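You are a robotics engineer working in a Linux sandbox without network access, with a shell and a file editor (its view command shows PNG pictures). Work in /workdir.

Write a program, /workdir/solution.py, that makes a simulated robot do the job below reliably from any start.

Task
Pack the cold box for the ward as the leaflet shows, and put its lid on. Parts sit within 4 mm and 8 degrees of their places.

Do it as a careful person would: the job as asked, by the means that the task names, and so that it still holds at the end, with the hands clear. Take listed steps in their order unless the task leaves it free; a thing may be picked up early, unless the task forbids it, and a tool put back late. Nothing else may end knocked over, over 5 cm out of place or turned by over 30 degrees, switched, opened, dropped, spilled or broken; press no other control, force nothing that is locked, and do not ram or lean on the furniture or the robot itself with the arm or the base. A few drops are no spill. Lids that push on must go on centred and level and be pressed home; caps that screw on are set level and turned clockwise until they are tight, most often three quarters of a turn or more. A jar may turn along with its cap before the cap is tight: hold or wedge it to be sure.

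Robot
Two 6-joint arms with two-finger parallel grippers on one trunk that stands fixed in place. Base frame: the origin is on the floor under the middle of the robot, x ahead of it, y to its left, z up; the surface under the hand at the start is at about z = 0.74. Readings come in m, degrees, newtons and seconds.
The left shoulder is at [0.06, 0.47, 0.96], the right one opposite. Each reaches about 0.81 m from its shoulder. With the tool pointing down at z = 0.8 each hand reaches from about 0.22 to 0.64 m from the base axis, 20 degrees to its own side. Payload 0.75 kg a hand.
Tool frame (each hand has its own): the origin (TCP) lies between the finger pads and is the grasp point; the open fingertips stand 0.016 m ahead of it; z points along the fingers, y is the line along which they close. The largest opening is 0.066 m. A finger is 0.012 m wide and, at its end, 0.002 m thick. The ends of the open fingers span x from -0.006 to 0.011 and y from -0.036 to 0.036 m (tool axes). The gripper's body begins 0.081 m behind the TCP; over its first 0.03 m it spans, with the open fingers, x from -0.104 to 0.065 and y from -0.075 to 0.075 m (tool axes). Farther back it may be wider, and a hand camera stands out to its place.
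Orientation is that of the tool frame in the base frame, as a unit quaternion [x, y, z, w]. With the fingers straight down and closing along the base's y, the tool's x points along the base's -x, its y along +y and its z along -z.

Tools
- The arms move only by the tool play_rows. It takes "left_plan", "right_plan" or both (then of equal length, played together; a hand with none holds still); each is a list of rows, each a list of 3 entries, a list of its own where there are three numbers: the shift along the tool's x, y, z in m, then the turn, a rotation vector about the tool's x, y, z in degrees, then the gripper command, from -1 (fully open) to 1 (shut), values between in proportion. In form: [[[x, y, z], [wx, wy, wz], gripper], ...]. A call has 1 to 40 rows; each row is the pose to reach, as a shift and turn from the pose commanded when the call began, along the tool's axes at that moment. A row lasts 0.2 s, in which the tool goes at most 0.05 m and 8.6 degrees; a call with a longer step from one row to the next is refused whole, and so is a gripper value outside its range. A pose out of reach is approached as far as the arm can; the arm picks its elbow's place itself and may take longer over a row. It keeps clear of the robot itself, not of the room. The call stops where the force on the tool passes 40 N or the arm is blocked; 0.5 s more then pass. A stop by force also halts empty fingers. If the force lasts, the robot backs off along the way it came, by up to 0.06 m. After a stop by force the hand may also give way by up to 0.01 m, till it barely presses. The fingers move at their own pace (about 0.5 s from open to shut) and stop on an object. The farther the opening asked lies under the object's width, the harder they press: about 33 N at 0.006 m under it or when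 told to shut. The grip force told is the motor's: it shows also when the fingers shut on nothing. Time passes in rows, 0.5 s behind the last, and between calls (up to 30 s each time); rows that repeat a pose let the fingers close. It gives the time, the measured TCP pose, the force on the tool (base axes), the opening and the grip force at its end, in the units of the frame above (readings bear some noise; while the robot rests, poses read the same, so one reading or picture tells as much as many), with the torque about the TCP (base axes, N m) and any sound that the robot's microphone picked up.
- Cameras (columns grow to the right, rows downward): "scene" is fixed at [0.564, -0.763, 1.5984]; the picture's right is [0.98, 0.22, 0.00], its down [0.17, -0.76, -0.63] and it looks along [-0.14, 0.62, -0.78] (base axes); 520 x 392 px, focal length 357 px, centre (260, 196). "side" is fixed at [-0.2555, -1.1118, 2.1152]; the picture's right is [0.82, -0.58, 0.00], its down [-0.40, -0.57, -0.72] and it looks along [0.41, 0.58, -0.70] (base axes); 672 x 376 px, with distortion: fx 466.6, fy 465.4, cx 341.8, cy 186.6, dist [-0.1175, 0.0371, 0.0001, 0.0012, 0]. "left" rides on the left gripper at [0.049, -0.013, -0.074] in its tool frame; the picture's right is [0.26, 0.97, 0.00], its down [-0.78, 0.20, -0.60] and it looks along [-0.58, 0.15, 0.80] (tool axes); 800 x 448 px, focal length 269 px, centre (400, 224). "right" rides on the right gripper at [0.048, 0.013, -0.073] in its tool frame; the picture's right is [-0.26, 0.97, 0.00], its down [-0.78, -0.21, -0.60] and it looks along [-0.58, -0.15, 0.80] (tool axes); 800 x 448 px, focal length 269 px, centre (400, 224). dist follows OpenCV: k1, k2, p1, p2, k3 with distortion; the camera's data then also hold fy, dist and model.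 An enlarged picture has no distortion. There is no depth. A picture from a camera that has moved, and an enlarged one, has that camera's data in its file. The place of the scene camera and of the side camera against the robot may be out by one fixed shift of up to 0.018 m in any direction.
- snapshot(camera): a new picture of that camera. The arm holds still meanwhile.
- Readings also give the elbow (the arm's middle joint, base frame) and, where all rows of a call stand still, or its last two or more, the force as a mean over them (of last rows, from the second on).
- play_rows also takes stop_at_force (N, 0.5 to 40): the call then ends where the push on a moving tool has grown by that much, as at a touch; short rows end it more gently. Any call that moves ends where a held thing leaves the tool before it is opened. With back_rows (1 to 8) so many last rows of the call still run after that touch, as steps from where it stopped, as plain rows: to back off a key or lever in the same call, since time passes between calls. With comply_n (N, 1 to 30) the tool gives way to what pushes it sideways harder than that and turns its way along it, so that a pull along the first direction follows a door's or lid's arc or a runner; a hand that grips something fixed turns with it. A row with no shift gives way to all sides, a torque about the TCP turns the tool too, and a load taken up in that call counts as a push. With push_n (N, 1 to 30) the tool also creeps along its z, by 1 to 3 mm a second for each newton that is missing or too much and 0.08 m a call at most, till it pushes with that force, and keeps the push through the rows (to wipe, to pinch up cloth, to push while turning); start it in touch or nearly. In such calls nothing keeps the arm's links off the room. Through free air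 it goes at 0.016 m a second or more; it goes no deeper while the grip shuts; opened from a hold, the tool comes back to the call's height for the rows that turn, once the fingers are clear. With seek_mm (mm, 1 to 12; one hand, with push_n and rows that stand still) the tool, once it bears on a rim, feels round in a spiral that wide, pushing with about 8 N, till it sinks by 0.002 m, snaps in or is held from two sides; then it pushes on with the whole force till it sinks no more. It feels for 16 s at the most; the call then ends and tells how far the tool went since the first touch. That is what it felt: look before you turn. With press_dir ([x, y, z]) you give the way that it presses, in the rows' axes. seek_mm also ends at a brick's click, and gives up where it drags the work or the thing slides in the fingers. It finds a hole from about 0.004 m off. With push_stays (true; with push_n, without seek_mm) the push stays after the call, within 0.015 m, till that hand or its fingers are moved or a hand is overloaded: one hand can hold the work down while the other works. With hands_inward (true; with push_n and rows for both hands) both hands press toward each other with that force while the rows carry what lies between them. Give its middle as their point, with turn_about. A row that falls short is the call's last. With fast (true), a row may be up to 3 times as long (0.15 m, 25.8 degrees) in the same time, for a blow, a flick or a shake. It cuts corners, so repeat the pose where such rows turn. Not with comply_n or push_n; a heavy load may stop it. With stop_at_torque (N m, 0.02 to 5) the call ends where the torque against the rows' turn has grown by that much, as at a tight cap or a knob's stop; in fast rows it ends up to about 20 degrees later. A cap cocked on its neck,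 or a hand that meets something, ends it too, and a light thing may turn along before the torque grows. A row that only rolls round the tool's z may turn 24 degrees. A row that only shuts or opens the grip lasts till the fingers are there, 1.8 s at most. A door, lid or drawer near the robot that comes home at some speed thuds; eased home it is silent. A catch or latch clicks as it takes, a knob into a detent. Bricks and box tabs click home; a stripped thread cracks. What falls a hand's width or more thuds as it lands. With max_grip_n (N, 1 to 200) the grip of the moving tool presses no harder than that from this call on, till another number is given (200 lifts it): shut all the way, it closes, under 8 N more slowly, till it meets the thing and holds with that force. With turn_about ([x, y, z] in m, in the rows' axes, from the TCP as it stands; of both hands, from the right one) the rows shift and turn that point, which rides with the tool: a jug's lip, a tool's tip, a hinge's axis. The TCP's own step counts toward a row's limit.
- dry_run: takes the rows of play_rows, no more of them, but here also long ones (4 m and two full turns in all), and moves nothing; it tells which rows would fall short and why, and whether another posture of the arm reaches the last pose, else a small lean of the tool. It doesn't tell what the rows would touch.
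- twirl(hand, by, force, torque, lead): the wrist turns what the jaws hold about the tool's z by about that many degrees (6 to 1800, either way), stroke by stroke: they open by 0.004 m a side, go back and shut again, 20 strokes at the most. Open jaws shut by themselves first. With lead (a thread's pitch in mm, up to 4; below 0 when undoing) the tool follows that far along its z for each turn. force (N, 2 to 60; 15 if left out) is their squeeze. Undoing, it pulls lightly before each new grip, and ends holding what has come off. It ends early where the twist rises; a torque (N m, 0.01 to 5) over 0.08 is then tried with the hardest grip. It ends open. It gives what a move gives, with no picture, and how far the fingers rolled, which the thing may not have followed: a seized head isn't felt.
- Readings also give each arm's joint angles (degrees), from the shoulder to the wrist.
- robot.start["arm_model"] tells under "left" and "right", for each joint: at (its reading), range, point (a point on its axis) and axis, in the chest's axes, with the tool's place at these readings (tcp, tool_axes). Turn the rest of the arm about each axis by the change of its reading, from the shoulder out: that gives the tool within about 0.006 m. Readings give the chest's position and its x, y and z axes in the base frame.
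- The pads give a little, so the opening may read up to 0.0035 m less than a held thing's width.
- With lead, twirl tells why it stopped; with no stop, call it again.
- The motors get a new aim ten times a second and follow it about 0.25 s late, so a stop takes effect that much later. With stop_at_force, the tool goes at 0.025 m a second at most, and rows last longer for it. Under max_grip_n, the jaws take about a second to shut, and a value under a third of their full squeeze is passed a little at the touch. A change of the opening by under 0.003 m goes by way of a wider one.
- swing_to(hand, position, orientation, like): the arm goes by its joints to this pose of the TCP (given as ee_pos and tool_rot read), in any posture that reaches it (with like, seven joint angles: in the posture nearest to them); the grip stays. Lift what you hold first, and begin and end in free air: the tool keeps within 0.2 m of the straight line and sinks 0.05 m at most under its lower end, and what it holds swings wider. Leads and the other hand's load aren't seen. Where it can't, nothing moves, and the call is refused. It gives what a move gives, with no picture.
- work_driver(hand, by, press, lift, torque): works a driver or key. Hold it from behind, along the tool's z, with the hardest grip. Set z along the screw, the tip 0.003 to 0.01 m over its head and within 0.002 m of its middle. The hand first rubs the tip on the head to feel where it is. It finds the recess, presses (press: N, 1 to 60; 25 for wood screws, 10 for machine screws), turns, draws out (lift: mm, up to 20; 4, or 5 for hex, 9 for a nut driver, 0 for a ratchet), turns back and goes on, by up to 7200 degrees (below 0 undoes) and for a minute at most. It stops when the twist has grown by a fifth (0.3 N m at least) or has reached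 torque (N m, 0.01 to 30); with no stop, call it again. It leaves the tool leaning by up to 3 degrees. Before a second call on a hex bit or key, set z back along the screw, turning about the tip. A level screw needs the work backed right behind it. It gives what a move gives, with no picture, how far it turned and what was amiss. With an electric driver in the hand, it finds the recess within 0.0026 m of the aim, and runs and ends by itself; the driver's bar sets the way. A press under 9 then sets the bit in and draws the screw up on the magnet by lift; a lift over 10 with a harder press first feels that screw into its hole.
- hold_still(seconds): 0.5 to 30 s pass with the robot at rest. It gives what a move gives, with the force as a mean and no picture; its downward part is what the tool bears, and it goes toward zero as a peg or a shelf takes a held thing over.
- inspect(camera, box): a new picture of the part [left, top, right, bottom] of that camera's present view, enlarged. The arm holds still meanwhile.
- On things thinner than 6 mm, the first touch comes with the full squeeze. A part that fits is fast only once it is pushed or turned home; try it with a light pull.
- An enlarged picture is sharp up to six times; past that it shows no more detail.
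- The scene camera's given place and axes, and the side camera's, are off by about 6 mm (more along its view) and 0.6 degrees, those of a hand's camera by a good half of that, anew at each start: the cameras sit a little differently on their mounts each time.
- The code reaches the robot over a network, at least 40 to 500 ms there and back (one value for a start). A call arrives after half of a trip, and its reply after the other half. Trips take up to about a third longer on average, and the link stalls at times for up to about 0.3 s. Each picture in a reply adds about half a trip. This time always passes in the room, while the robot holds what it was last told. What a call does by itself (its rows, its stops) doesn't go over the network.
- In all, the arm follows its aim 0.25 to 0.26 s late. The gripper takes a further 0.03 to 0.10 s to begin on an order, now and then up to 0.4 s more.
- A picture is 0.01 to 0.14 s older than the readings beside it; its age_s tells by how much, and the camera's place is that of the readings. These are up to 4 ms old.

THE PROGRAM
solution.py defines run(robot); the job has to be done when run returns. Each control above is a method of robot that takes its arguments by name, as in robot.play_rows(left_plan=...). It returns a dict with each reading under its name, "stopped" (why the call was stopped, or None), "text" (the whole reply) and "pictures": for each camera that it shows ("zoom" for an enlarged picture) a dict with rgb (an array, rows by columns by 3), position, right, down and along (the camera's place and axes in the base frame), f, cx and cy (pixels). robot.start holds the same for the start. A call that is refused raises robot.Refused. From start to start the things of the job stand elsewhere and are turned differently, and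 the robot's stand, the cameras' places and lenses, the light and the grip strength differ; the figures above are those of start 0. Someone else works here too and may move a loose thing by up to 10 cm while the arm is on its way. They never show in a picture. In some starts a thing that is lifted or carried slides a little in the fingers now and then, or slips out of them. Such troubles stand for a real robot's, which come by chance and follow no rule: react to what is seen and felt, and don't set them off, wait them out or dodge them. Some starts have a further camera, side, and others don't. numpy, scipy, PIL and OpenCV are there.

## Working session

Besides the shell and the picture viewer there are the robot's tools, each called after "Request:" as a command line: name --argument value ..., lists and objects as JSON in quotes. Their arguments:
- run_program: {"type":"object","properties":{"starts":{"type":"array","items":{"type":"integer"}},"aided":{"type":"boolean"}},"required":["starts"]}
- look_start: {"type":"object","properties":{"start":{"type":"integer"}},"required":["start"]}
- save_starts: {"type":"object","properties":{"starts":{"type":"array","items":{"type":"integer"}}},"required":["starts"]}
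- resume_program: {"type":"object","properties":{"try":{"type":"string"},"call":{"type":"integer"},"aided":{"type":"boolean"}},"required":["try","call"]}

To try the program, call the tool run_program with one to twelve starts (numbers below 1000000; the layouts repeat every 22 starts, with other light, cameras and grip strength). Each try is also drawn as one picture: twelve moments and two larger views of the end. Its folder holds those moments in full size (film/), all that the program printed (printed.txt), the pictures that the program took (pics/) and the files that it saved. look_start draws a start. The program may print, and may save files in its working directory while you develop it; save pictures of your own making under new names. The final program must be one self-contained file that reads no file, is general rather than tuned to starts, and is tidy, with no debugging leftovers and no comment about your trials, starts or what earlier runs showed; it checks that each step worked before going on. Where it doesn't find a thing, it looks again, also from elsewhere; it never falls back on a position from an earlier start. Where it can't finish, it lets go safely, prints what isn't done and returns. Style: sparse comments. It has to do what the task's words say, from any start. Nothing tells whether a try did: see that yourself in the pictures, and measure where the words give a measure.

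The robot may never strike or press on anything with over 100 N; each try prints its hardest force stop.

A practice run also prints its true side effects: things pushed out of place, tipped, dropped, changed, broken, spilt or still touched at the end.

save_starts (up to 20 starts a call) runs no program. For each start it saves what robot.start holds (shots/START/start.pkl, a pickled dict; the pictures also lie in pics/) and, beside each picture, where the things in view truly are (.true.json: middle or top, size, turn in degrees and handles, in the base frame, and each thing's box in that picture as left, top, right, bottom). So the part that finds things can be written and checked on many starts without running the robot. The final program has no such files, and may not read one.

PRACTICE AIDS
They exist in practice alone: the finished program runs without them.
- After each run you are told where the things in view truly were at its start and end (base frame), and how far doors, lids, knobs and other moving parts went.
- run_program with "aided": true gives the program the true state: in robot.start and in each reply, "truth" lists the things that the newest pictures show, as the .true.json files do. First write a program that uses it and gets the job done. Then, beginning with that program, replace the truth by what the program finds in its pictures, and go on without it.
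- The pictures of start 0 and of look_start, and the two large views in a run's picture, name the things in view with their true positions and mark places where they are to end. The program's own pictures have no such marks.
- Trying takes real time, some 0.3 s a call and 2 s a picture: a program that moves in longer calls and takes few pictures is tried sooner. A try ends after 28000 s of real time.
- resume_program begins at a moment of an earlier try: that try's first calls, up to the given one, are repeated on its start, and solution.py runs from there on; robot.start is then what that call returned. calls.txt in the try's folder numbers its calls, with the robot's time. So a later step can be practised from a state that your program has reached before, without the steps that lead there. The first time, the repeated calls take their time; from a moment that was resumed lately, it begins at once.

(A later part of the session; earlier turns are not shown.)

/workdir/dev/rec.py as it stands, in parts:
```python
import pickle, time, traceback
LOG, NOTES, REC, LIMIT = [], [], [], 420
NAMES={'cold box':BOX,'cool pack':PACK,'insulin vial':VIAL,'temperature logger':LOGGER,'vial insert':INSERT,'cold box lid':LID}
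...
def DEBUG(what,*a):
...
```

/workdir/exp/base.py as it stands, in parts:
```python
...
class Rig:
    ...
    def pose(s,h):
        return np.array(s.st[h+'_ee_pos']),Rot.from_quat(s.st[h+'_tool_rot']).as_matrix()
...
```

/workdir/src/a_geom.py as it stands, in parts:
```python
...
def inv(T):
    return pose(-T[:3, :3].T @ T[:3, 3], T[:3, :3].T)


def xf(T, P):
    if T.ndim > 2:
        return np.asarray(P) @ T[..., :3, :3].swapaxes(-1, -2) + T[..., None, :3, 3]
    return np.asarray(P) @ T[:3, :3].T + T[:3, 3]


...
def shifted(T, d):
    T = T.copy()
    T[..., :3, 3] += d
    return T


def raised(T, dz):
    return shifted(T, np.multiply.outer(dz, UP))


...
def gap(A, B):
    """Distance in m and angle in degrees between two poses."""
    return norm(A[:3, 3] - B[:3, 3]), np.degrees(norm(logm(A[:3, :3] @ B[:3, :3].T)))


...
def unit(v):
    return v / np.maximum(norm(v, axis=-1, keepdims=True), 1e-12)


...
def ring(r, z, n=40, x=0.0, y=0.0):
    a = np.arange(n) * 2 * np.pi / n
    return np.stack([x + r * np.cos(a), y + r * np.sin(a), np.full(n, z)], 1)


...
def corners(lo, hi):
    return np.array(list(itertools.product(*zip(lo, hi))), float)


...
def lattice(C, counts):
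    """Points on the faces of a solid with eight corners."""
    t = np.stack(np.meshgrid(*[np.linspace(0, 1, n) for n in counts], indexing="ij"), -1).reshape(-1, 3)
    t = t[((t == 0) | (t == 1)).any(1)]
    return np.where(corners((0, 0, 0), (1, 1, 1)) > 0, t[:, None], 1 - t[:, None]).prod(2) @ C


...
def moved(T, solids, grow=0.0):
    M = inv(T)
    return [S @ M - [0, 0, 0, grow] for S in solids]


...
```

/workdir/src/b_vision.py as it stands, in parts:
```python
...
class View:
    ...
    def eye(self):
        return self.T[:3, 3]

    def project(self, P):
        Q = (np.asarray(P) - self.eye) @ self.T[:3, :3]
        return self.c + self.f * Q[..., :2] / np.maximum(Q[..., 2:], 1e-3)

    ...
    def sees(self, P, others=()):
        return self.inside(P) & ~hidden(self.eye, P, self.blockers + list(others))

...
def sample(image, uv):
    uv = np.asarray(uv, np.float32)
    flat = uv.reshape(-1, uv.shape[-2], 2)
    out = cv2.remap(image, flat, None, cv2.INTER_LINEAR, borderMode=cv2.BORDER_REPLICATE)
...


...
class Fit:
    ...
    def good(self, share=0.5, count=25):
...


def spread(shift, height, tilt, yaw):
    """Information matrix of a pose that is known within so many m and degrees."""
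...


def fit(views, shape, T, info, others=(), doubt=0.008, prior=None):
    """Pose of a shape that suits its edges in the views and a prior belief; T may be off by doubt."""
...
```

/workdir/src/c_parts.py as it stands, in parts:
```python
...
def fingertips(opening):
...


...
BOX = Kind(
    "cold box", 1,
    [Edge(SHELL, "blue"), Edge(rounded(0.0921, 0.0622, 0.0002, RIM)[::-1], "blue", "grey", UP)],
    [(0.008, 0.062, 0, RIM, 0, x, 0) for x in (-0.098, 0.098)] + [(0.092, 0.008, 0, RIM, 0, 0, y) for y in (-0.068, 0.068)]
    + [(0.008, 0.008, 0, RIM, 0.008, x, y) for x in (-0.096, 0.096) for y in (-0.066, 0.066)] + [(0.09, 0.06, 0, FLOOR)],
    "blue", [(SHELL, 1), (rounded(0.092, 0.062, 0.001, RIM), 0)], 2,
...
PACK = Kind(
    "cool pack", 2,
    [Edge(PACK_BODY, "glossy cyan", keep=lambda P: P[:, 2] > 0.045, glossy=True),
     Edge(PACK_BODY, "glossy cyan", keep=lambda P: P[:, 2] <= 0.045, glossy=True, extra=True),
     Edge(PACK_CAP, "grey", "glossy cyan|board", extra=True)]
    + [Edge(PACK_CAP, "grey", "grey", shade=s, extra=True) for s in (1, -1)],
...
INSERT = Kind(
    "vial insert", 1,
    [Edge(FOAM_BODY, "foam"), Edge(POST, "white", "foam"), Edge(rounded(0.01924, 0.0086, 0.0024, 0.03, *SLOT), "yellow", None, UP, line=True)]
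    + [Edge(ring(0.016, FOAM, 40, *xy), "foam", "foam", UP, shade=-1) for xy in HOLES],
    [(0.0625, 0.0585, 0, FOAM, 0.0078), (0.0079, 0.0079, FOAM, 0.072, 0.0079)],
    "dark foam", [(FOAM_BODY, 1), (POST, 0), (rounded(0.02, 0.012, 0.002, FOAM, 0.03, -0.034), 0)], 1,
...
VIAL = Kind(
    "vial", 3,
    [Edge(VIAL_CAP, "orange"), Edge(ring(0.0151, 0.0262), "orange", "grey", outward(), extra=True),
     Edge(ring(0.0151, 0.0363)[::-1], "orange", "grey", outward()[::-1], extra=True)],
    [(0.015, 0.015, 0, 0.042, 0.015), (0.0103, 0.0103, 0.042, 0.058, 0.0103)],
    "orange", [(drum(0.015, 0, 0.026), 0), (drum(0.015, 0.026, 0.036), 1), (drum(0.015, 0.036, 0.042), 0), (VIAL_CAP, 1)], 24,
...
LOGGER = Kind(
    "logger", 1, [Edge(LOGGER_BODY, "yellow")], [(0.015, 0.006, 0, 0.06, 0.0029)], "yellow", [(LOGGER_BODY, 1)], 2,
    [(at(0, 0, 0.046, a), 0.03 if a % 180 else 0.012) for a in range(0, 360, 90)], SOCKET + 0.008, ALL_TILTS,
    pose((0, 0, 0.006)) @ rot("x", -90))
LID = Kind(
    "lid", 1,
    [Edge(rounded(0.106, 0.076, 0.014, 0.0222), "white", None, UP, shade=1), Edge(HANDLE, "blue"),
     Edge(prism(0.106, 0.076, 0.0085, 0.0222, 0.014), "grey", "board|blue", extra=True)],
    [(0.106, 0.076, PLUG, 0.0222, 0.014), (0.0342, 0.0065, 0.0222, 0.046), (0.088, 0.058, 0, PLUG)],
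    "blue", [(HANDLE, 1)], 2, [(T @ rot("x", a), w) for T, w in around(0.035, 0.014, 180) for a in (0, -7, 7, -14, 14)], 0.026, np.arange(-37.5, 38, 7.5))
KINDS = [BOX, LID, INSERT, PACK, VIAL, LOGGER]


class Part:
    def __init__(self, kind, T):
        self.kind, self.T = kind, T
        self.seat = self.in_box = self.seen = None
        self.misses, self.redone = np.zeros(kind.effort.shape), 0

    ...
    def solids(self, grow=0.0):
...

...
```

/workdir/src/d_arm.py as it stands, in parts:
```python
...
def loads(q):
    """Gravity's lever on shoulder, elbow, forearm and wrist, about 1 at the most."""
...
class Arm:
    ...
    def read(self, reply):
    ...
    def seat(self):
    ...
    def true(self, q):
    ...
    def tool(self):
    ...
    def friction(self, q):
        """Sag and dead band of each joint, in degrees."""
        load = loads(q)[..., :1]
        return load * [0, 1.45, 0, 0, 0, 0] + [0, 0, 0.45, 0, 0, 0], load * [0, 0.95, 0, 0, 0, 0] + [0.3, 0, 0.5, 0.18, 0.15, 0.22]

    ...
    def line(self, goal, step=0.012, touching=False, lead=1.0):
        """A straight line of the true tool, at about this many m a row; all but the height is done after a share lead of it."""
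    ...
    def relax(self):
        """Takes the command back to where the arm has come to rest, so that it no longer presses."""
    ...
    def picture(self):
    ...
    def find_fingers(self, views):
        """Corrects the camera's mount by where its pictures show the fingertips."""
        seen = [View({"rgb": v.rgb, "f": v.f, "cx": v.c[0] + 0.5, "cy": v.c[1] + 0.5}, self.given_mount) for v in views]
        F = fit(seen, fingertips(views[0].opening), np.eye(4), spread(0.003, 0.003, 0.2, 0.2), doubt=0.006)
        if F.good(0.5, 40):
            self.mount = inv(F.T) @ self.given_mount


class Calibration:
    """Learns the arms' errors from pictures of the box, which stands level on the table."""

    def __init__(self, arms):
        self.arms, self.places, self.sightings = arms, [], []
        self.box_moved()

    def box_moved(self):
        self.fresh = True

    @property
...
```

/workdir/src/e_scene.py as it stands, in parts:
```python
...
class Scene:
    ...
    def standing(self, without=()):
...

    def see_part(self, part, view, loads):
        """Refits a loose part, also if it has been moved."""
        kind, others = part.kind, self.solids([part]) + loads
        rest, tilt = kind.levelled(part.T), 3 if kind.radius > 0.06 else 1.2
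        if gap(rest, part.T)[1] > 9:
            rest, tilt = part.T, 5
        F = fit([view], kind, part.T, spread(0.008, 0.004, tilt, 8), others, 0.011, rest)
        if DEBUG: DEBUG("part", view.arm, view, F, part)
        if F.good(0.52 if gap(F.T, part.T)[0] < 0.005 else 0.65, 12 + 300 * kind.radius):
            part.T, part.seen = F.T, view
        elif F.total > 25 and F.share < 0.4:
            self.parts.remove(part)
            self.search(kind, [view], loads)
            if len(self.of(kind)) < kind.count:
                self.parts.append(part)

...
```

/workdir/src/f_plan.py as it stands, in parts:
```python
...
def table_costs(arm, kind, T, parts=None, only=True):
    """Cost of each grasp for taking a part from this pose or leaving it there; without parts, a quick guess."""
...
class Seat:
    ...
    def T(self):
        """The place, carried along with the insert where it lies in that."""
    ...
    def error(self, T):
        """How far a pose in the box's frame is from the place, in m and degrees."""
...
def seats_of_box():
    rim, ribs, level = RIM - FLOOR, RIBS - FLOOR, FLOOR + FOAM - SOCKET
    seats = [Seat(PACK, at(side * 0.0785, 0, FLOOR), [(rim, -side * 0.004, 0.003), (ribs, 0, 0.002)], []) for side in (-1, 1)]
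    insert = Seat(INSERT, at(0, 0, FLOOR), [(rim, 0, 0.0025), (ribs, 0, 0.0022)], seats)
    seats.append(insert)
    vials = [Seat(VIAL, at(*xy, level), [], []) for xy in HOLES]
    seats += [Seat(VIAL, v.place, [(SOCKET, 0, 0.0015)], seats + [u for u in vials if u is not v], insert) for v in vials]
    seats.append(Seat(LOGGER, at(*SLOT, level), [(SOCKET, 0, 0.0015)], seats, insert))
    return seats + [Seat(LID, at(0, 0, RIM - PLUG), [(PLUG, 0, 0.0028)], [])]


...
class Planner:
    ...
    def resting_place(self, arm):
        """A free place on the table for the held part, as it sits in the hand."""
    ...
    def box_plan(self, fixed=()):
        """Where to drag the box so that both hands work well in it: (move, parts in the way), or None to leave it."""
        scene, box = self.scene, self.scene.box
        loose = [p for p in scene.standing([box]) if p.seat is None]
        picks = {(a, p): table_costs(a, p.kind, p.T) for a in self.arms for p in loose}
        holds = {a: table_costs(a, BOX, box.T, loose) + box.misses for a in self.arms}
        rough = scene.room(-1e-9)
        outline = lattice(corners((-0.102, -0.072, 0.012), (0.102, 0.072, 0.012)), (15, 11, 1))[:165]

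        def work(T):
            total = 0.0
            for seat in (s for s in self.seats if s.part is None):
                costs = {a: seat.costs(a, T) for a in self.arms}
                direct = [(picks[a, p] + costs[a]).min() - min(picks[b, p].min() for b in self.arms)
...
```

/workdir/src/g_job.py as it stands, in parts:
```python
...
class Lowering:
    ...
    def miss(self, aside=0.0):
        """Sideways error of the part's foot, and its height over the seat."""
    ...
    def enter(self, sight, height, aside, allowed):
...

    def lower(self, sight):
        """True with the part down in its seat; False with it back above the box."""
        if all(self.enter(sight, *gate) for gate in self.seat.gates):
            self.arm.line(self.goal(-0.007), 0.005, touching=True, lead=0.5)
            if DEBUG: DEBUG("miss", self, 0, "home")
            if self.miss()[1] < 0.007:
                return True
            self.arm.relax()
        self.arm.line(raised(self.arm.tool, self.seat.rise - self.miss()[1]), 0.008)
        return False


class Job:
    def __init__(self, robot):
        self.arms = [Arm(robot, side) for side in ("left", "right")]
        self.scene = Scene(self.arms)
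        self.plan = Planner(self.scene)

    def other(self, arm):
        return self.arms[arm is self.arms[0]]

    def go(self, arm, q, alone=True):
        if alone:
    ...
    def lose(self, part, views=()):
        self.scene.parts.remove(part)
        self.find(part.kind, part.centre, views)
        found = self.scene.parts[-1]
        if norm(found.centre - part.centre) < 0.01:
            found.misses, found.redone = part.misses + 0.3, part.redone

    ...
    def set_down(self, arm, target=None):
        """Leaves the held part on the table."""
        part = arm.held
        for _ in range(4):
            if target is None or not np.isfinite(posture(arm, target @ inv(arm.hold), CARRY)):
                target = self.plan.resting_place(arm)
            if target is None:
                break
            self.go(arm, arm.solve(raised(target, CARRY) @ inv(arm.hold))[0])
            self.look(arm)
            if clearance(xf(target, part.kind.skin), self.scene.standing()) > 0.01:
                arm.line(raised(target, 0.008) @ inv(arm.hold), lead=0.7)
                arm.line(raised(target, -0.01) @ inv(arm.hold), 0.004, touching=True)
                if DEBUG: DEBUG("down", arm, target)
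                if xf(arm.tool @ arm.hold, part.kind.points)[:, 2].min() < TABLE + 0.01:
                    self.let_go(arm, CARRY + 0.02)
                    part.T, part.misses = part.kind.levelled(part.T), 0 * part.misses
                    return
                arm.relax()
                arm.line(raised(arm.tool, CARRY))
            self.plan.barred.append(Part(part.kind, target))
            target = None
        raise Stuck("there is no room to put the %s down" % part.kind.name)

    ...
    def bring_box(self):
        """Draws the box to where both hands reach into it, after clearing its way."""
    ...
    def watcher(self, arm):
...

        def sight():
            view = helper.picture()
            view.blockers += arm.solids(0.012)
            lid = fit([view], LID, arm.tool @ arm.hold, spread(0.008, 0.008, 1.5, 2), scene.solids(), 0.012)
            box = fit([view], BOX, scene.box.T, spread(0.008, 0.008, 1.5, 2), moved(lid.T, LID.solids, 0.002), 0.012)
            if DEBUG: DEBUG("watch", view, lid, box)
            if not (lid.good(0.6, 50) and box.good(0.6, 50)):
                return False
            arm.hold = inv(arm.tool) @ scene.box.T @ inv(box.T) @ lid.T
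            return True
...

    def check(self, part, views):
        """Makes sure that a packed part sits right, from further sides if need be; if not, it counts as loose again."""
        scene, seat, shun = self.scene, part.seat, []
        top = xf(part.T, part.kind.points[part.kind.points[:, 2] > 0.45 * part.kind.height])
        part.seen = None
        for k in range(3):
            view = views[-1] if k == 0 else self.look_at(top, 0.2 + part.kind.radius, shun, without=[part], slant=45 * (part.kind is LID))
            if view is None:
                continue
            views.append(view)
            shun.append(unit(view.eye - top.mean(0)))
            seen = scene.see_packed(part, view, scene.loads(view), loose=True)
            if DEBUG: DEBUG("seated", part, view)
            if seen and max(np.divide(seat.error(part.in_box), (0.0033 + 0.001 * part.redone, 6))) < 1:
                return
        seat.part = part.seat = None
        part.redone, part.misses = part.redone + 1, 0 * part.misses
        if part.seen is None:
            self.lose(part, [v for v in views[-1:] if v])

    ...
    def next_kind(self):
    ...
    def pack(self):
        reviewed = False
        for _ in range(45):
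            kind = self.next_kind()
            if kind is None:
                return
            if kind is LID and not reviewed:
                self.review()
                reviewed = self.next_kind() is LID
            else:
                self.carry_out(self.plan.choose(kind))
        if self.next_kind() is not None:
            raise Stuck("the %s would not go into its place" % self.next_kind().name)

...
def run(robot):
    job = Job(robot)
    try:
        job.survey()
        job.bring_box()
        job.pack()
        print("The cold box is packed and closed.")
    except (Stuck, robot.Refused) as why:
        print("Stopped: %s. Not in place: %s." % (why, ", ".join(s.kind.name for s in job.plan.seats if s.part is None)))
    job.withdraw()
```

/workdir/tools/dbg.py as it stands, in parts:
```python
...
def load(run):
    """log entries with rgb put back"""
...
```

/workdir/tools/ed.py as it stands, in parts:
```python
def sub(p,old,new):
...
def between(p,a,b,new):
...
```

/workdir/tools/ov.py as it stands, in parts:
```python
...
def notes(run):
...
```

```bash
cd /workdir && awk '$1>=196 && $1<=222' runs/015_start0/debug.txt | cut -c1-170; awk '$1>=329 && $1<=350' runs/015_start17/debug.txt | cut -c1-170;  python3 tools/ov.py 015_start0 202,212,214,216 logger; python3 -c "
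import json,glob
print(json.dumps(json.load(open(glob.glob('shots/0/pics/*scene.true.json')[0])))[:1500])"
```

```text
197    load 26 1.00 [0.1 0.2 -0.0 mm 0.0 -0.0 0.0 deg] open 28.7
197    box 153 0.96 [-0.4 -0.4 0.0 mm 0.1 0.0 -0.1 deg]
197    part vial insert 7 0.88 [2.0 0.0 0.3 mm -0.1 -0.2 0.2 deg]
197    enter [0.4 2.0 12.7 mm 0.9 0.0 -0.0 deg] 2.1 TRUE centre in box [ 31. -34.  69.] yaw -180 tilt 3
198    home [-0.2 3.6 -2.5 mm 0.7 0.1 -0.1 deg] 3.6 
202    box 245 0.99 [0.5 0.6 0.2 mm -0.1 -0.1 0.1 deg]
202    part vial insert 83 0.47 [0.4 1.5 0.4 mm 0.0 0.1 -0.2 deg]
202    part logger 37 0.95 [-0.3 -1.0 -1.0 mm 0.3 -0.6 -0.0 deg]
202  SEATED logger True [ 30.7 -31.9  52.8] err 1.6 mm 0.7 deg TRUE centre in box [ 30. -32.  54.] yaw -180 tilt 0
204    box 275 0.87 [-0.1 0.2 -0.0 mm 0.1 0.0 0.2 deg]
204  SEATED cool pack False [78.7 -1.1 53.1] err 1.3 mm 1.2 deg TRUE centre in box [79. -2. 53.] yaw 0 tilt 0
206    box 224 0.94 [-0.6 -0.1 -0.0 mm 0.1 0.7 0.0 deg]
206  SEATED cool pack False [78.7 -1.1 53.1] err 1.3 mm 1.2 deg TRUE centre in box [79. -2. 53.] yaw 0 tilt 0
208    box 292 1.00 [0.1 -2.5 0.0 mm 0.2 -0.1 0.1 deg]
208  SEATED cool pack True [79.  -1.8 52.3] err 2.2 mm 1.4 deg TRUE centre in box [79. -2. 53.] yaw 0 tilt 0
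208  SEATED cool pack False [-80.1  -1.3  54.1] err 2.2 mm 0.2 deg TRUE centre in box [-79.  -0.  53.] yaw 0 tilt 0
210    box 188 0.99 [-1.0 0.2 -0.2 mm -0.2 0.3 0.0 deg]
210  SEATED cool pack True [-80.7  -0.4  52.3] err 2.5 mm 1.0 deg TRUE centre in box [-79.  -0.  53.] yaw 0 tilt 0
210  SEATED vial True [-29.9  28.4  52.1] err 1.8 mm 0.7 deg TRUE centre in box [-29.  28.  53.] yaw -20 tilt 0
210  SEATED vial True [-30.5 -30.5  51.8] err 2.9 mm 1.0 deg TRUE centre in box [-29. -30.  53.] yaw -147 tilt 0
210  SEATED vial False [29.9 30.9 52.4] err 4.0 mm 0.4 deg TRUE centre in box [31. 29. 53.] yaw 41 tilt 0
212    box 349 1.00 [-0.8 -0.5 0.0 mm 0.3 -0.0 0.0 deg]
212  SEATED vial True [30.3 29.  52.6] err 2.0 mm 0.9 deg TRUE centre in box [31. 29. 53.] yaw 41 tilt 0
212  SEATED logger False [ 30.7 -31.9  52.8] err 1.6 mm 0.7 deg TRUE centre in box [ 30. -32.  54.] yaw -180 tilt 0
214    box 283 1.00 [0.2 0.3 -0.5 mm 0.0 0.2 0.0 deg]
214  SEATED logger False [ 30.7 -31.9  52.8] err 1.6 mm 0.7 deg TRUE centre in box [ 30. -32.  54.] yaw -180 tilt 0
216    box 357 1.00 [0.1 -0.3 0.3 mm -0.3 -0.1 -0.0 deg]
216  SEATED logger False [ 30.7 -31.9  52.8] err 1.6 mm 0.7 deg TRUE centre in box [ 30. -32.  54.] yaw -180 tilt 0
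218    box 265 0.97 [0.1 0.1 -0.2 mm 0.2 0.3 0.0 deg]
218 MOVE logger left at [ 0.292 -0.021  0.816] a3 p0 c0.0  t=375
220    box 284 0.95 [-1.3 0.8 -0.0 mm 0.3 0.3 0.1 deg]
220    part logger 25 0.47 [3.2 6.1 -1.0 mm 0.1 0.0 -0.5 deg]
220    part vial insert 52 0.32 [0.3 0.9 0.5 mm -0.1 -0.1 -0.1 deg]
220 MOVE logger left at [ 0.296 -0.017  0.806] a3 p0 c0.5  t=379
222    box 244 0.81 [0.7 -1.0 0.6 mm -0.6 -0.7 -0.1 deg]
222    part logger 30 0.73 [0.7 2.6 3.1 mm 0.8 -0.7 0.2 deg]
222    part vial insert 45 0.29 [0.3 1.5 0.4 mm -0.1 -0.0 -0.1 deg]
330    load 31 1.00 [-0.1 0.1 0.1 mm 0.1 0.0 -0.0 deg] open 28.5
330    box 131 0.98 [-0.9 -0.2 0.4 mm -0.1 0.4 0.0 deg]
330    part vial insert 23 0.33 [1.2 0.4 -0.6 mm 0.1 -0.2 -0.1 deg]
330    enter [0.5 1.0 10.8 mm -0.0 -0.3 -0.2 deg] 1.1 TRUE centre in box [ 30. -29.  66.] yaw 179 tilt 1
331    home [-1.2 0.9 -1.8 mm 0.4 -0.0 0.2 deg] 1.6 
335    box 244 1.00 [1.2 0.9 -0.6 mm 0.3 -0.2 0.1 deg]
335    part vial insert 83 0.51 [-0.4 -0.1 -0.0 mm 0.0 0.0 -0.3 deg]
335    part logger 30 0.94 [1.3 0.3 -1.1 mm 0.2 -0.3 0.3 deg]
335  SEATED logger True [ 30.2 -28.8  52.7] err 1.3 mm 0.4 deg TRUE centre in box [ 30. -29.  54.] yaw -180 tilt 0
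337    box 238 0.89 [0.5 2.6 -0.2 mm 0.7 -0.1 -0.0 deg]
337  SEATED cool pack True [-77.1  -0.6  52.8] err 1.3 mm 0.9 deg TRUE centre in box [-78.  -0.  53.] yaw 179 tilt 0
337  SEATED cool pack True [77.9 -3.5 53.3] err 3.4 mm 0.8 deg TRUE centre in box [77. -4. 53.] yaw -180 tilt 0
339    box 230 0.82 [-0.3 -1.6 0.1 mm -0.4 0.4 -0.0 deg]
339  SEATED cool pack True [76.5 -2.9 53.3] err 3.5 mm 0.5 deg TRUE centre in box [77. -4. 53.] yaw -180 tilt 0
341    box 285 1.00 [-0.7 2.2 0.4 mm -0.1 -0.1 -0.0 deg]
341  SEATED cool pack False [76.5 -2.9 53.3] err 3.5 mm 0.5 deg TRUE centre in box [77. -4. 53.] yaw -180 tilt 0
341  SEATED vial False [31.1 33.2 52.8] err 1.8 mm 1.0 deg TRUE centre in box [30. 32. 53.] yaw 51 tilt 0
343    box 360 1.00 [-0.2 0.4 0.2 mm 0.0 -0.2 0.0 deg]
343  SEATED vial True [30.5 32.5 52.8] err 1.5 mm 0.3 deg TRUE centre in box [30. 32. 53.] yaw 51 tilt 0
343  SEATED vial True [-29.6 -29.9  52.5] err 1.5 mm 0.8 deg TRUE centre in box [-31. -29.  53.] yaw 155 tilt 0
343  SEATED vial True [-29.6  32.1  52.7] err 1.2 mm 0.1 deg TRUE centre in box [-30.  32.  53.] yaw 49 tilt 0
343  SEATED logger False [ 30.2 -28.8  52.7] err 1.3 mm 0.4 deg TRUE centre in box [ 30. -29.  54.] yaw -180 tilt 0
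345    box 283 1.00 [-0.3 -0.1 -0.4 mm -0.1 0.3 -0.0 deg]
345  SEATED logger False [ 30.2 -28.8  52.7] err 1.3 mm 0.4 deg TRUE centre in box [ 30. -29.  54.] yaw -180 tilt 0
347    box 221 0.80 [0.5 -0.8 0.8 mm -0.0 -0.1 -0.0 deg]
347  SEATED logger True [ 30.  -29.   53.3] err 1.4 mm 0.2 deg TRUE centre in box [ 30. -29.  54.] yaw -180 tilt 0
347 MOVE cool pack right at [ 0.268 -0.024  0.793] a0 p-7 c2.5  t=526
350    box 248 0.91 [-1.5 -1.5 -0.1 mm -0.2 0.1 -0.0 deg]
350    part cool pack 77 0.92 [0.8 0.9 0.9 mm -0.7 -0.1 -0.1 deg]
{"time_s": 0.0, "things": [{"name": "cold box", "centre": [0.468, -0.058, 0.79], "size": [0.212, 0.152, 0.1], "yaw": -177.0, "tilt": 0, "foot_top_z": [0.74, 0.84], "box": [243, 153, 322, 221]}, {"name": "vial insert", "centre": [0.568, 0.215, 0.782], "size": [0.125, 0.117, 0.072], "yaw": -90.0, "tilt": 0, "foot_top_z": [0.746, 0.818], "box": [306, 122, 344, 156]}, {"name": "insulin vial", "centre": [0.43, 0.161, 0.775], "size": [0.03, 0.03, 0.058], "yaw": 93.0, "tilt": 0, "foot_top_z": [0.746, 0.804], "box": [279, 132, 288, 149]}, {"name": "insulin vial", "centre": [0.555, 0.117, 0.775], "size": [0.03, 0.03, 0.058], "yaw": 173.0, "tilt": 0, "foot_top_z": [0.746, 0.804], "box": [313, 146, 323, 162]}, {"name": "insulin vial", "centre": [0.624, 0.361, 0.769], "size": [0.03, 0.03, 0.058], "yaw": -68.0, "tilt": 0, "foot_top_z": [0.74, 0.798], "box": [340, 105, 350, 122]}, {"name": "temperature logger", "centre": [0.545, 0.071, 0.77], "size": [0.03, 0.012, 0.06], "yaw": 64.0, "tilt": 0, "foot_top_z": [0.74, 0.8]}, {"name": "cool pack", "centre": [0.505, -0.375, 0.783], "size": [0.02, 0.114, 0.074], "yaw": -90.0, "tilt": 0, "foot_top_z": [0.746, 0.82], "box": [249, 275, 296, 300]}, {"name": "cool pack", "centre": [0.505, -0.532, 0.777], "size": [0.02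, 0.114, 0.074], "yaw": 80.0, "tilt": 0, "foot_top_z": [0.74, 0.814], "box": [233, 336, 283, 371]}, {"name": "cold box lid", "centre": [0.53, -0.269, 0.769], "size": [0.212, 0.152, 0.046], "yaw": 0.0, "tilt": 0, "foot_top_z": [0.746, 0.7
```

View /workdir/view/a.png

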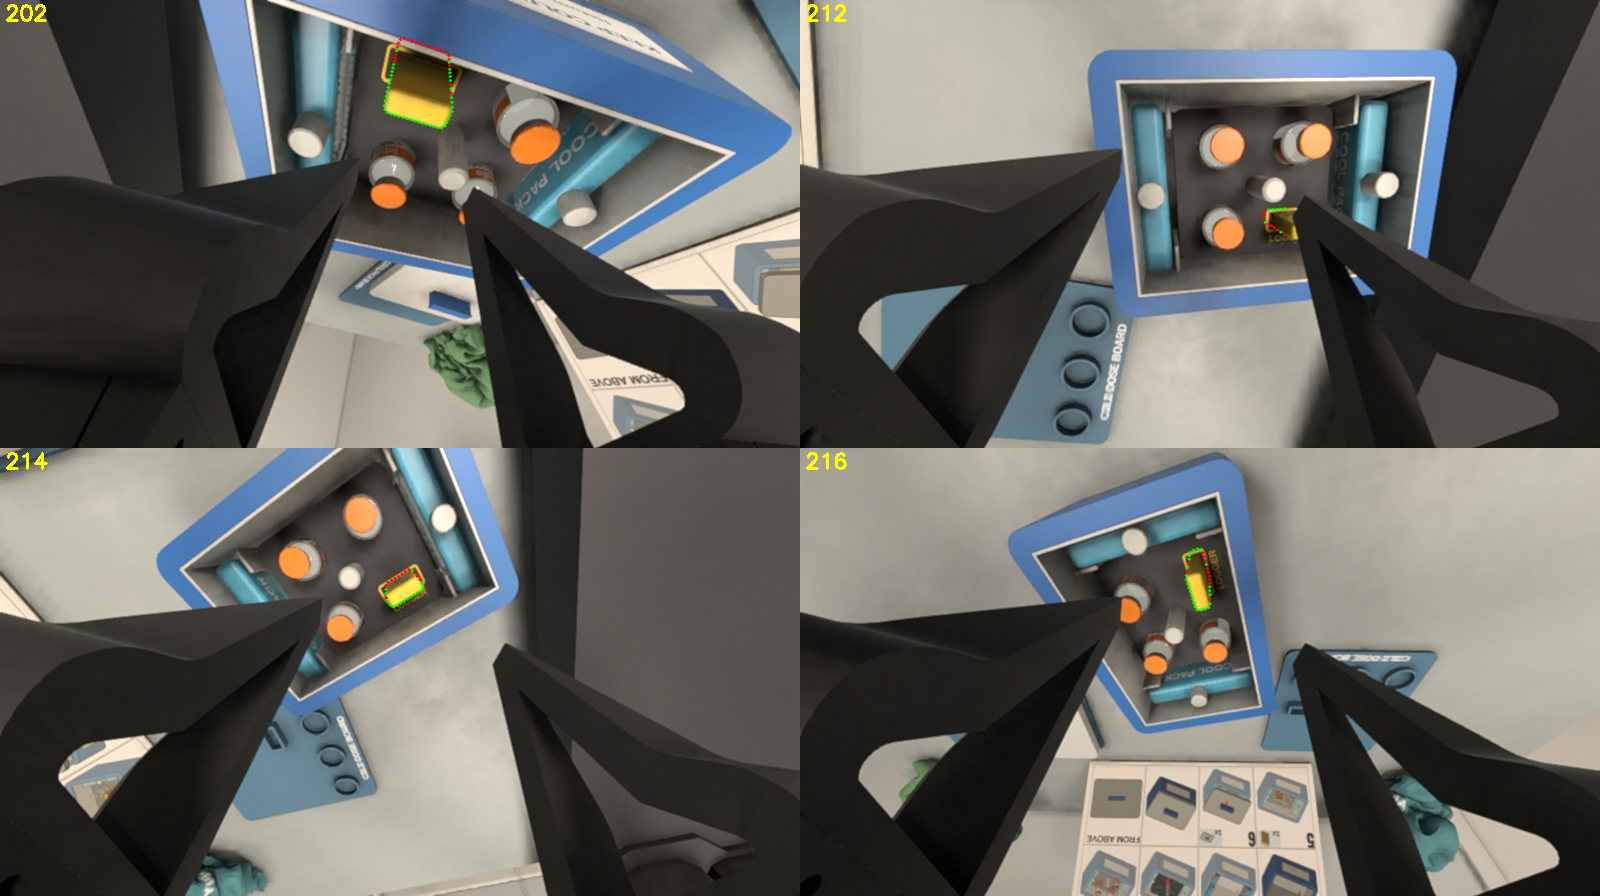

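```bash
cd /workdir && ls view | head -50; ls runs/*/pics/*zoom* 2>/dev/null | head -20
```

```text
a.png
b.png
c.png
map.png
s11.png
s16.png
s17.png
s20.png
s3.png
s4.png
s5.png
s7.png
```

```bash
cd /workdir && ls runs/001*/ runs/002*/ runs/003*/ runs/00*/pics 2>/dev/null | head -60; python3 - <<'E'
import cv2,glob
L=sorted(glob.glob('/workdir/runs/015_start*/pics/*.png'))
print(len(L))
E
```

```text
runs/003_start5/:
calls.txt
film.png
printed.txt
solution.py
809
```

```bash
cd /workdir && python3 - <<'E'
exec(open('/workdir/tools/ov.py').read().split("if __name__")[0])
L,N=notes('015_start0')
p=next(iter(L[216]['reply']['pictures'].values())); im=cv2.imread(p['file'])
a=cv2.resize(im[300:448,260:540],None,fx=5,fy=5,interpolation=cv2.INTER_CUBIC)
cv2.imwrite('view/a.png',cv2.rotate(a,cv2.ROTATE_180))
E
```

```text
(no output)
```

View /workdir/view/a.png

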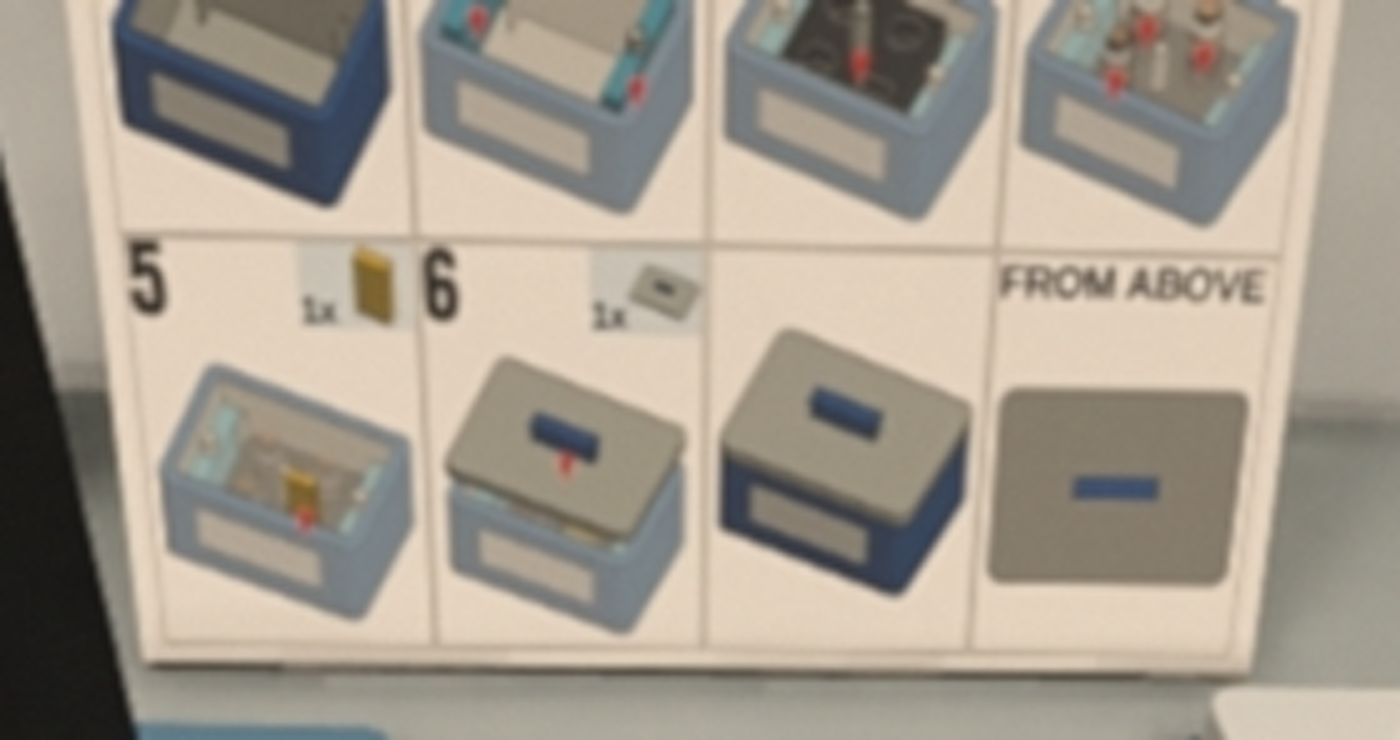

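```bash
cd /workdir && python3 - <<'E'
exec(open('tools/ed.py').read())
sub('src/d_arm.py','''load * [0, 0.95, 0, 0, 0, 0] + [0.3, 0, 0.5, 0.18, 0.15, 0.22]''','''load * [0, 0.9, 0, 0, 0, 0] + [0.19, 0, 0.29, 0.05, 0.04, 0.13]''')
between('src/d_arm.py','''        F = fit(seen, fingertips''','''

class Calibration''','''        tips, info = fingertips(views[0].opening), spread(0.006, 0.006, 0.2, 0.2)
        for far in (0.008, 0.015):
            guesses = [fit(seen[:2], tips, pose(d), info, doubt=0.005, prior=np.eye(4))
                       for d in itertools.product((-far, 0, far), (-far, 0, far), (-0.6 * far, 0.6 * far))]
            F = fit(seen, tips, max(guesses, key=lambda F: F.merit).T, info, doubt=0.002, prior=np.eye(4))
            if DEBUG: DEBUG("fingers", F.count, F.share, F.T[:3, 3])
            if F.good(0.5, 40):
                self.mount = inv(F.T) @ self.given_mount
            if F.good(0.7, 40):
                return
''')
sub('src/f_plan.py','side * 0.0785','side * 0.078')
sub('src/f_plan.py','holds = {a: table_costs(a, BOX, box.T, loose) + box.misses','holds = {a: table_costs(a, BOX, box.T, scene.standing([box])) + box.misses')
between('src/g_job.py','''    def lower(self, sight):''','''

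class Job''','''    def sink(self):
        """Goes on down in short steps, and eases off sideways where the part binds."""
        arm, ease, binds = self.arm, np.zeros(3), 0
        if self.seat.kind is PACK:
            # Rubbing on the slot's far side would wedge the soft arm, rubbing on the near side does not.
            across = self.scene.box.T[:3, 0]
            ease += 0.001 * across * np.sign(across @ (arm.shoulder - arm.tool[:3, 3]))
        while binds < 3:
            height = self.miss()[1] - 0.014 if self.miss()[1] > 0.016 else -0.007
            goal = shifted(self.goal(height), ease)
            arm.line(goal, 0.005, touching=True, lead=0.5)
            if DEBUG: DEBUG("miss", self, 0, "home")
            if self.miss()[1] < 0.005 and height < 0:
                return
            if self.miss()[1] > max(height, 0) + 0.005:
                binds, ease = binds + 1, ease + 0.0012 * unit((goal - arm.tool)[:3, 3] * [1, 1, 0])
                arm.relax()

    def lower(self, sight):
        """True with the part down in its seat, or so deep in its guide that it slides home; False with it back above the box."""
        if all(self.enter(sight, *gate) for gate in self.seat.gates):
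            self.sink()
            if self.miss()[1] < max(0.007, min(self.seat.gates[-1][0] - 0.008, 0.02)):
                return True
        self.arm.line(raised(self.arm.tool, self.seat.rise - self.miss()[1]), 0.008)
        return False
''')
between('src/g_job.py','''        def sight():
            view = helper.picture()''','''    def check(self''','''        box = None

        def sight():
            nonlocal box
            view = helper.picture()
            view.blockers += arm.solids(0.012)
            lid = fit([view], LID, arm.tool @ arm.hold, spread(0.008, 0.008, 1.5, 2), scene.solids(), 0.012)
            cover = moved(lid.T, LID.solids, 0.002)
            F = None if box is None else fit([view], BOX, box, spread(0.0007, 0.0003, 0.1, 0.3), cover, 0.004)
            if F is None or F.share < 0.75 and F.total > 15:
                F = fit([view], BOX, scene.box.T if box is None else box, spread(0.008, 0.008, 1.5, 2), cover, 0.012)
                if not (F.good(0.6, 50) or F.good(0.85, 30)):
                    return False
            box = F.T
            if DEBUG: DEBUG("watch", view, lid, F)
            if lid.good(0.6, 50):
                arm.hold = inv(arm.tool) @ scene.box.T @ inv(box) @ lid.T
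            return lid.good(0.6, 50)
        return sight

''')
sub('src/g_job.py','''            if seen and max(np.divide(seat.error(part.in_box), (0.0033 + 0.001 * part.redone, 6))) < 1:
                return
''','''            if max(np.divide(seat.error(part.in_box), (0.0048, 7))) < 1 and (seen or scene.shows_top(part, view)):
                return
''')
sub('src/g_job.py','''        part.redone, part.misses = part.redone + 1, 0 * part.misses
''','''        part.misses = 0 * part.misses
''')
sub('src/g_job.py','''found.misses, found.redone = part.misses + 0.3, part.redone''','''found.misses = part.misses + 0.3''')
sub('src/c_parts.py','''self.misses, self.redone = np.zeros(kind.effort.shape), 0''','''self.misses = np.zeros(kind.effort.shape)''')
sub('src/e_scene.py','''    def see_part(self, part, view, loads):''','''    def shows_top(self, part, view):
        """Whether a picture has a small part's colour where its top should be."""
        if part.kind not in TOPS:
            return False
        colour, P = TOPS[part.kind]
        P = xf(part.T, P)
        P = P[view.sees(P, self.solids(grow=-0.001) + self.loads(view))]
        return len(P) > 7 and (sample(view.colour(colour), view.project(P)) > 0.3).mean() > 0.75

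    def see_part(self, part, view, loads):''')
sub('src/c_parts.py','''KINDS = [BOX, LID, INSERT, PACK, VIAL, LOGGER]
''','''KINDS = [BOX, LID, INSERT, PACK, VIAL, LOGGER]
TOPS = {PACK: ("glossy cyan", lattice(corners((-0.004, -0.048, 0.0566), (0.004, 0.048, 0.0566)), (2, 12, 1))),
        VIAL: ("orange", ring(0.007, 0.058, 12)), LOGGER: ("yellow", lattice(corners((-0.011, -0.003, 0.06), (0.011, 0.003, 0.06)), (6, 2, 1)))}
''')
# put back where taken
sub('src/g_job.py','''                target = self.plan.resting_place(arm)
            if target is None:
                break
''','''                target = self.plan.resting_place(arm)
            if target is None:
                target = part.T
''')
sub('src/g_job.py','''        reviewed = False
        for _ in range(45):
            kind = self.next_kind()
            if kind is None:
                return
''','''        reviewed, stand = False, None
        for _ in range(45):
            kind = self.next_kind()
            if kind is None:
                return
            if stand is None or max(np.divide(gap(stand, self.scene.box.T), (0.03, 15))) > 1:
                self.bring_box()
                stand = self.scene.box.T
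''')
sub('src/g_job.py','''        job.bring_box()
''','')
E
sed -i 's/LIMIT = \[\], \[\], \[\], 420/LIMIT = [], [], [], 520/' dev/rec.py; ./mk.sh; cat tools/sim.py | head -50
```

```text
"""planner only, on true layouts"""
import time
exec(open('/workdir/tools/dbg.py').read())
def layout(s):
    seen={}
    for f in glob.glob(f'shots/{s}/pics/*.true.json')+glob.glob(f'shots/{s+22}/pics/*.true.json'):
        d=json.load(open(f)); d=d if isinstance(d,list) else d.get('things',d)
        for t in d:
            if not any(u['name']==t['name'] and norm(np.subtract(u['centre'],t['centre']))<.02 for u in seen.values()): seen[len(seen)]=t
    class R: start=pickle.load(open(f'shots/{s}/start.pkl','rb'))
    arms=[Arm(R,h) for h in('left','right')]; S=Scene(arms); S.bare[:]=1; S.bare[CELLS[...,0]<.19]=-1
    for t in seen.values():
        k=NAMES.get(t['name'])
        if k:
            if t['tilt']>45: T=at(*t['centre'][:2],t['foot_top_z'][0] if k is not VIAL else TABLE,t['yaw']+(90 if k is VIAL and s!=16 else -90 if k is VIAL else 0))@k.rests[1]
            else: T=at(*t['centre'],t['yaw'])@pose((0,0,-k.height/2))
            S.parts.append(Part(k,T))
        elif 'board' in t['name']:
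            Q=xf(inv(at(*t['centre'],t['yaw'])),CELLS); S.bare[(abs(Q[...,0])<t['size'][0]/2)&(abs(Q[...,1])<t['size'][1]/2)]=-1
    S.box=S.of(BOX)[0]
    for a in arms: a.q=a.home
    return S
def say(m): 
    k=m.part.kind; G=m.part.T@k.grasps[m.index]
    return '%s%s p%d c%.1f%s'%(k.name.split()[-1],m.arm.side[0].upper(),k.pitches[m.index[1]],m.cost,'' if m.target is None else '>(%.2f,%.2f%s)'%(*m.target[:2,3],' lying' if tilt_of(m.target)>45 else ''))
if __name__=='__main__':
  for s in map(int,sys.argv[1:]):
    S=layout(s); t=time.time(); P=Planner(S); out=[]
    if s==int(sys.argv[1]): print([(x.kind.name,int(np.isfinite(x.ease).sum()),round(x.ease.min(),2)) for x in P.seats],time.time()-t)
    plan=P.box_plan()
    if plan:
        m,way=plan; P.box_goal=m.target; P.reserved=[Part(BOX,T) for T in drag_path(S.box.T,m.target)]
        for p in way:
            a=P.aside(p)
            if a is None: out.append('CANNOT '+p.kind.name); continue
            out.append('aside '+say(a)); p.T=a.target
        out.append(say(m)+' yaw %.0f>%.0f'%(yaw_of(S.box.T),yaw_of(m.target))); S.box.T=m.target; P.reserved=[]; P.box_goal=None
    for k in(PACK,INSERT,VIAL,LOGGER,LID):
        for n in range(k.count+3):
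            if not P.free(k) or not [p for p in S.of(k) if p.seat is None]: break
            m=P.choose(k); out.append(say(m))
            if not np.isfinite(m.cost): out.append('FAIL'); break
            if m.target is not None: m.part.T=m.target
            else:
                seat=min(P.free(k),key=lambda x:x.costs(m.arm,S.box.T)[m.index]); seat.part=m.part; m.part.seat=seat; m.part.in_box=seat.T; m.part.T=S.box.T@seat.T
    print(s,'n=%d %.0fs'%(len(S.parts),time.time()-t),' | '.join(out),flush=True)
```

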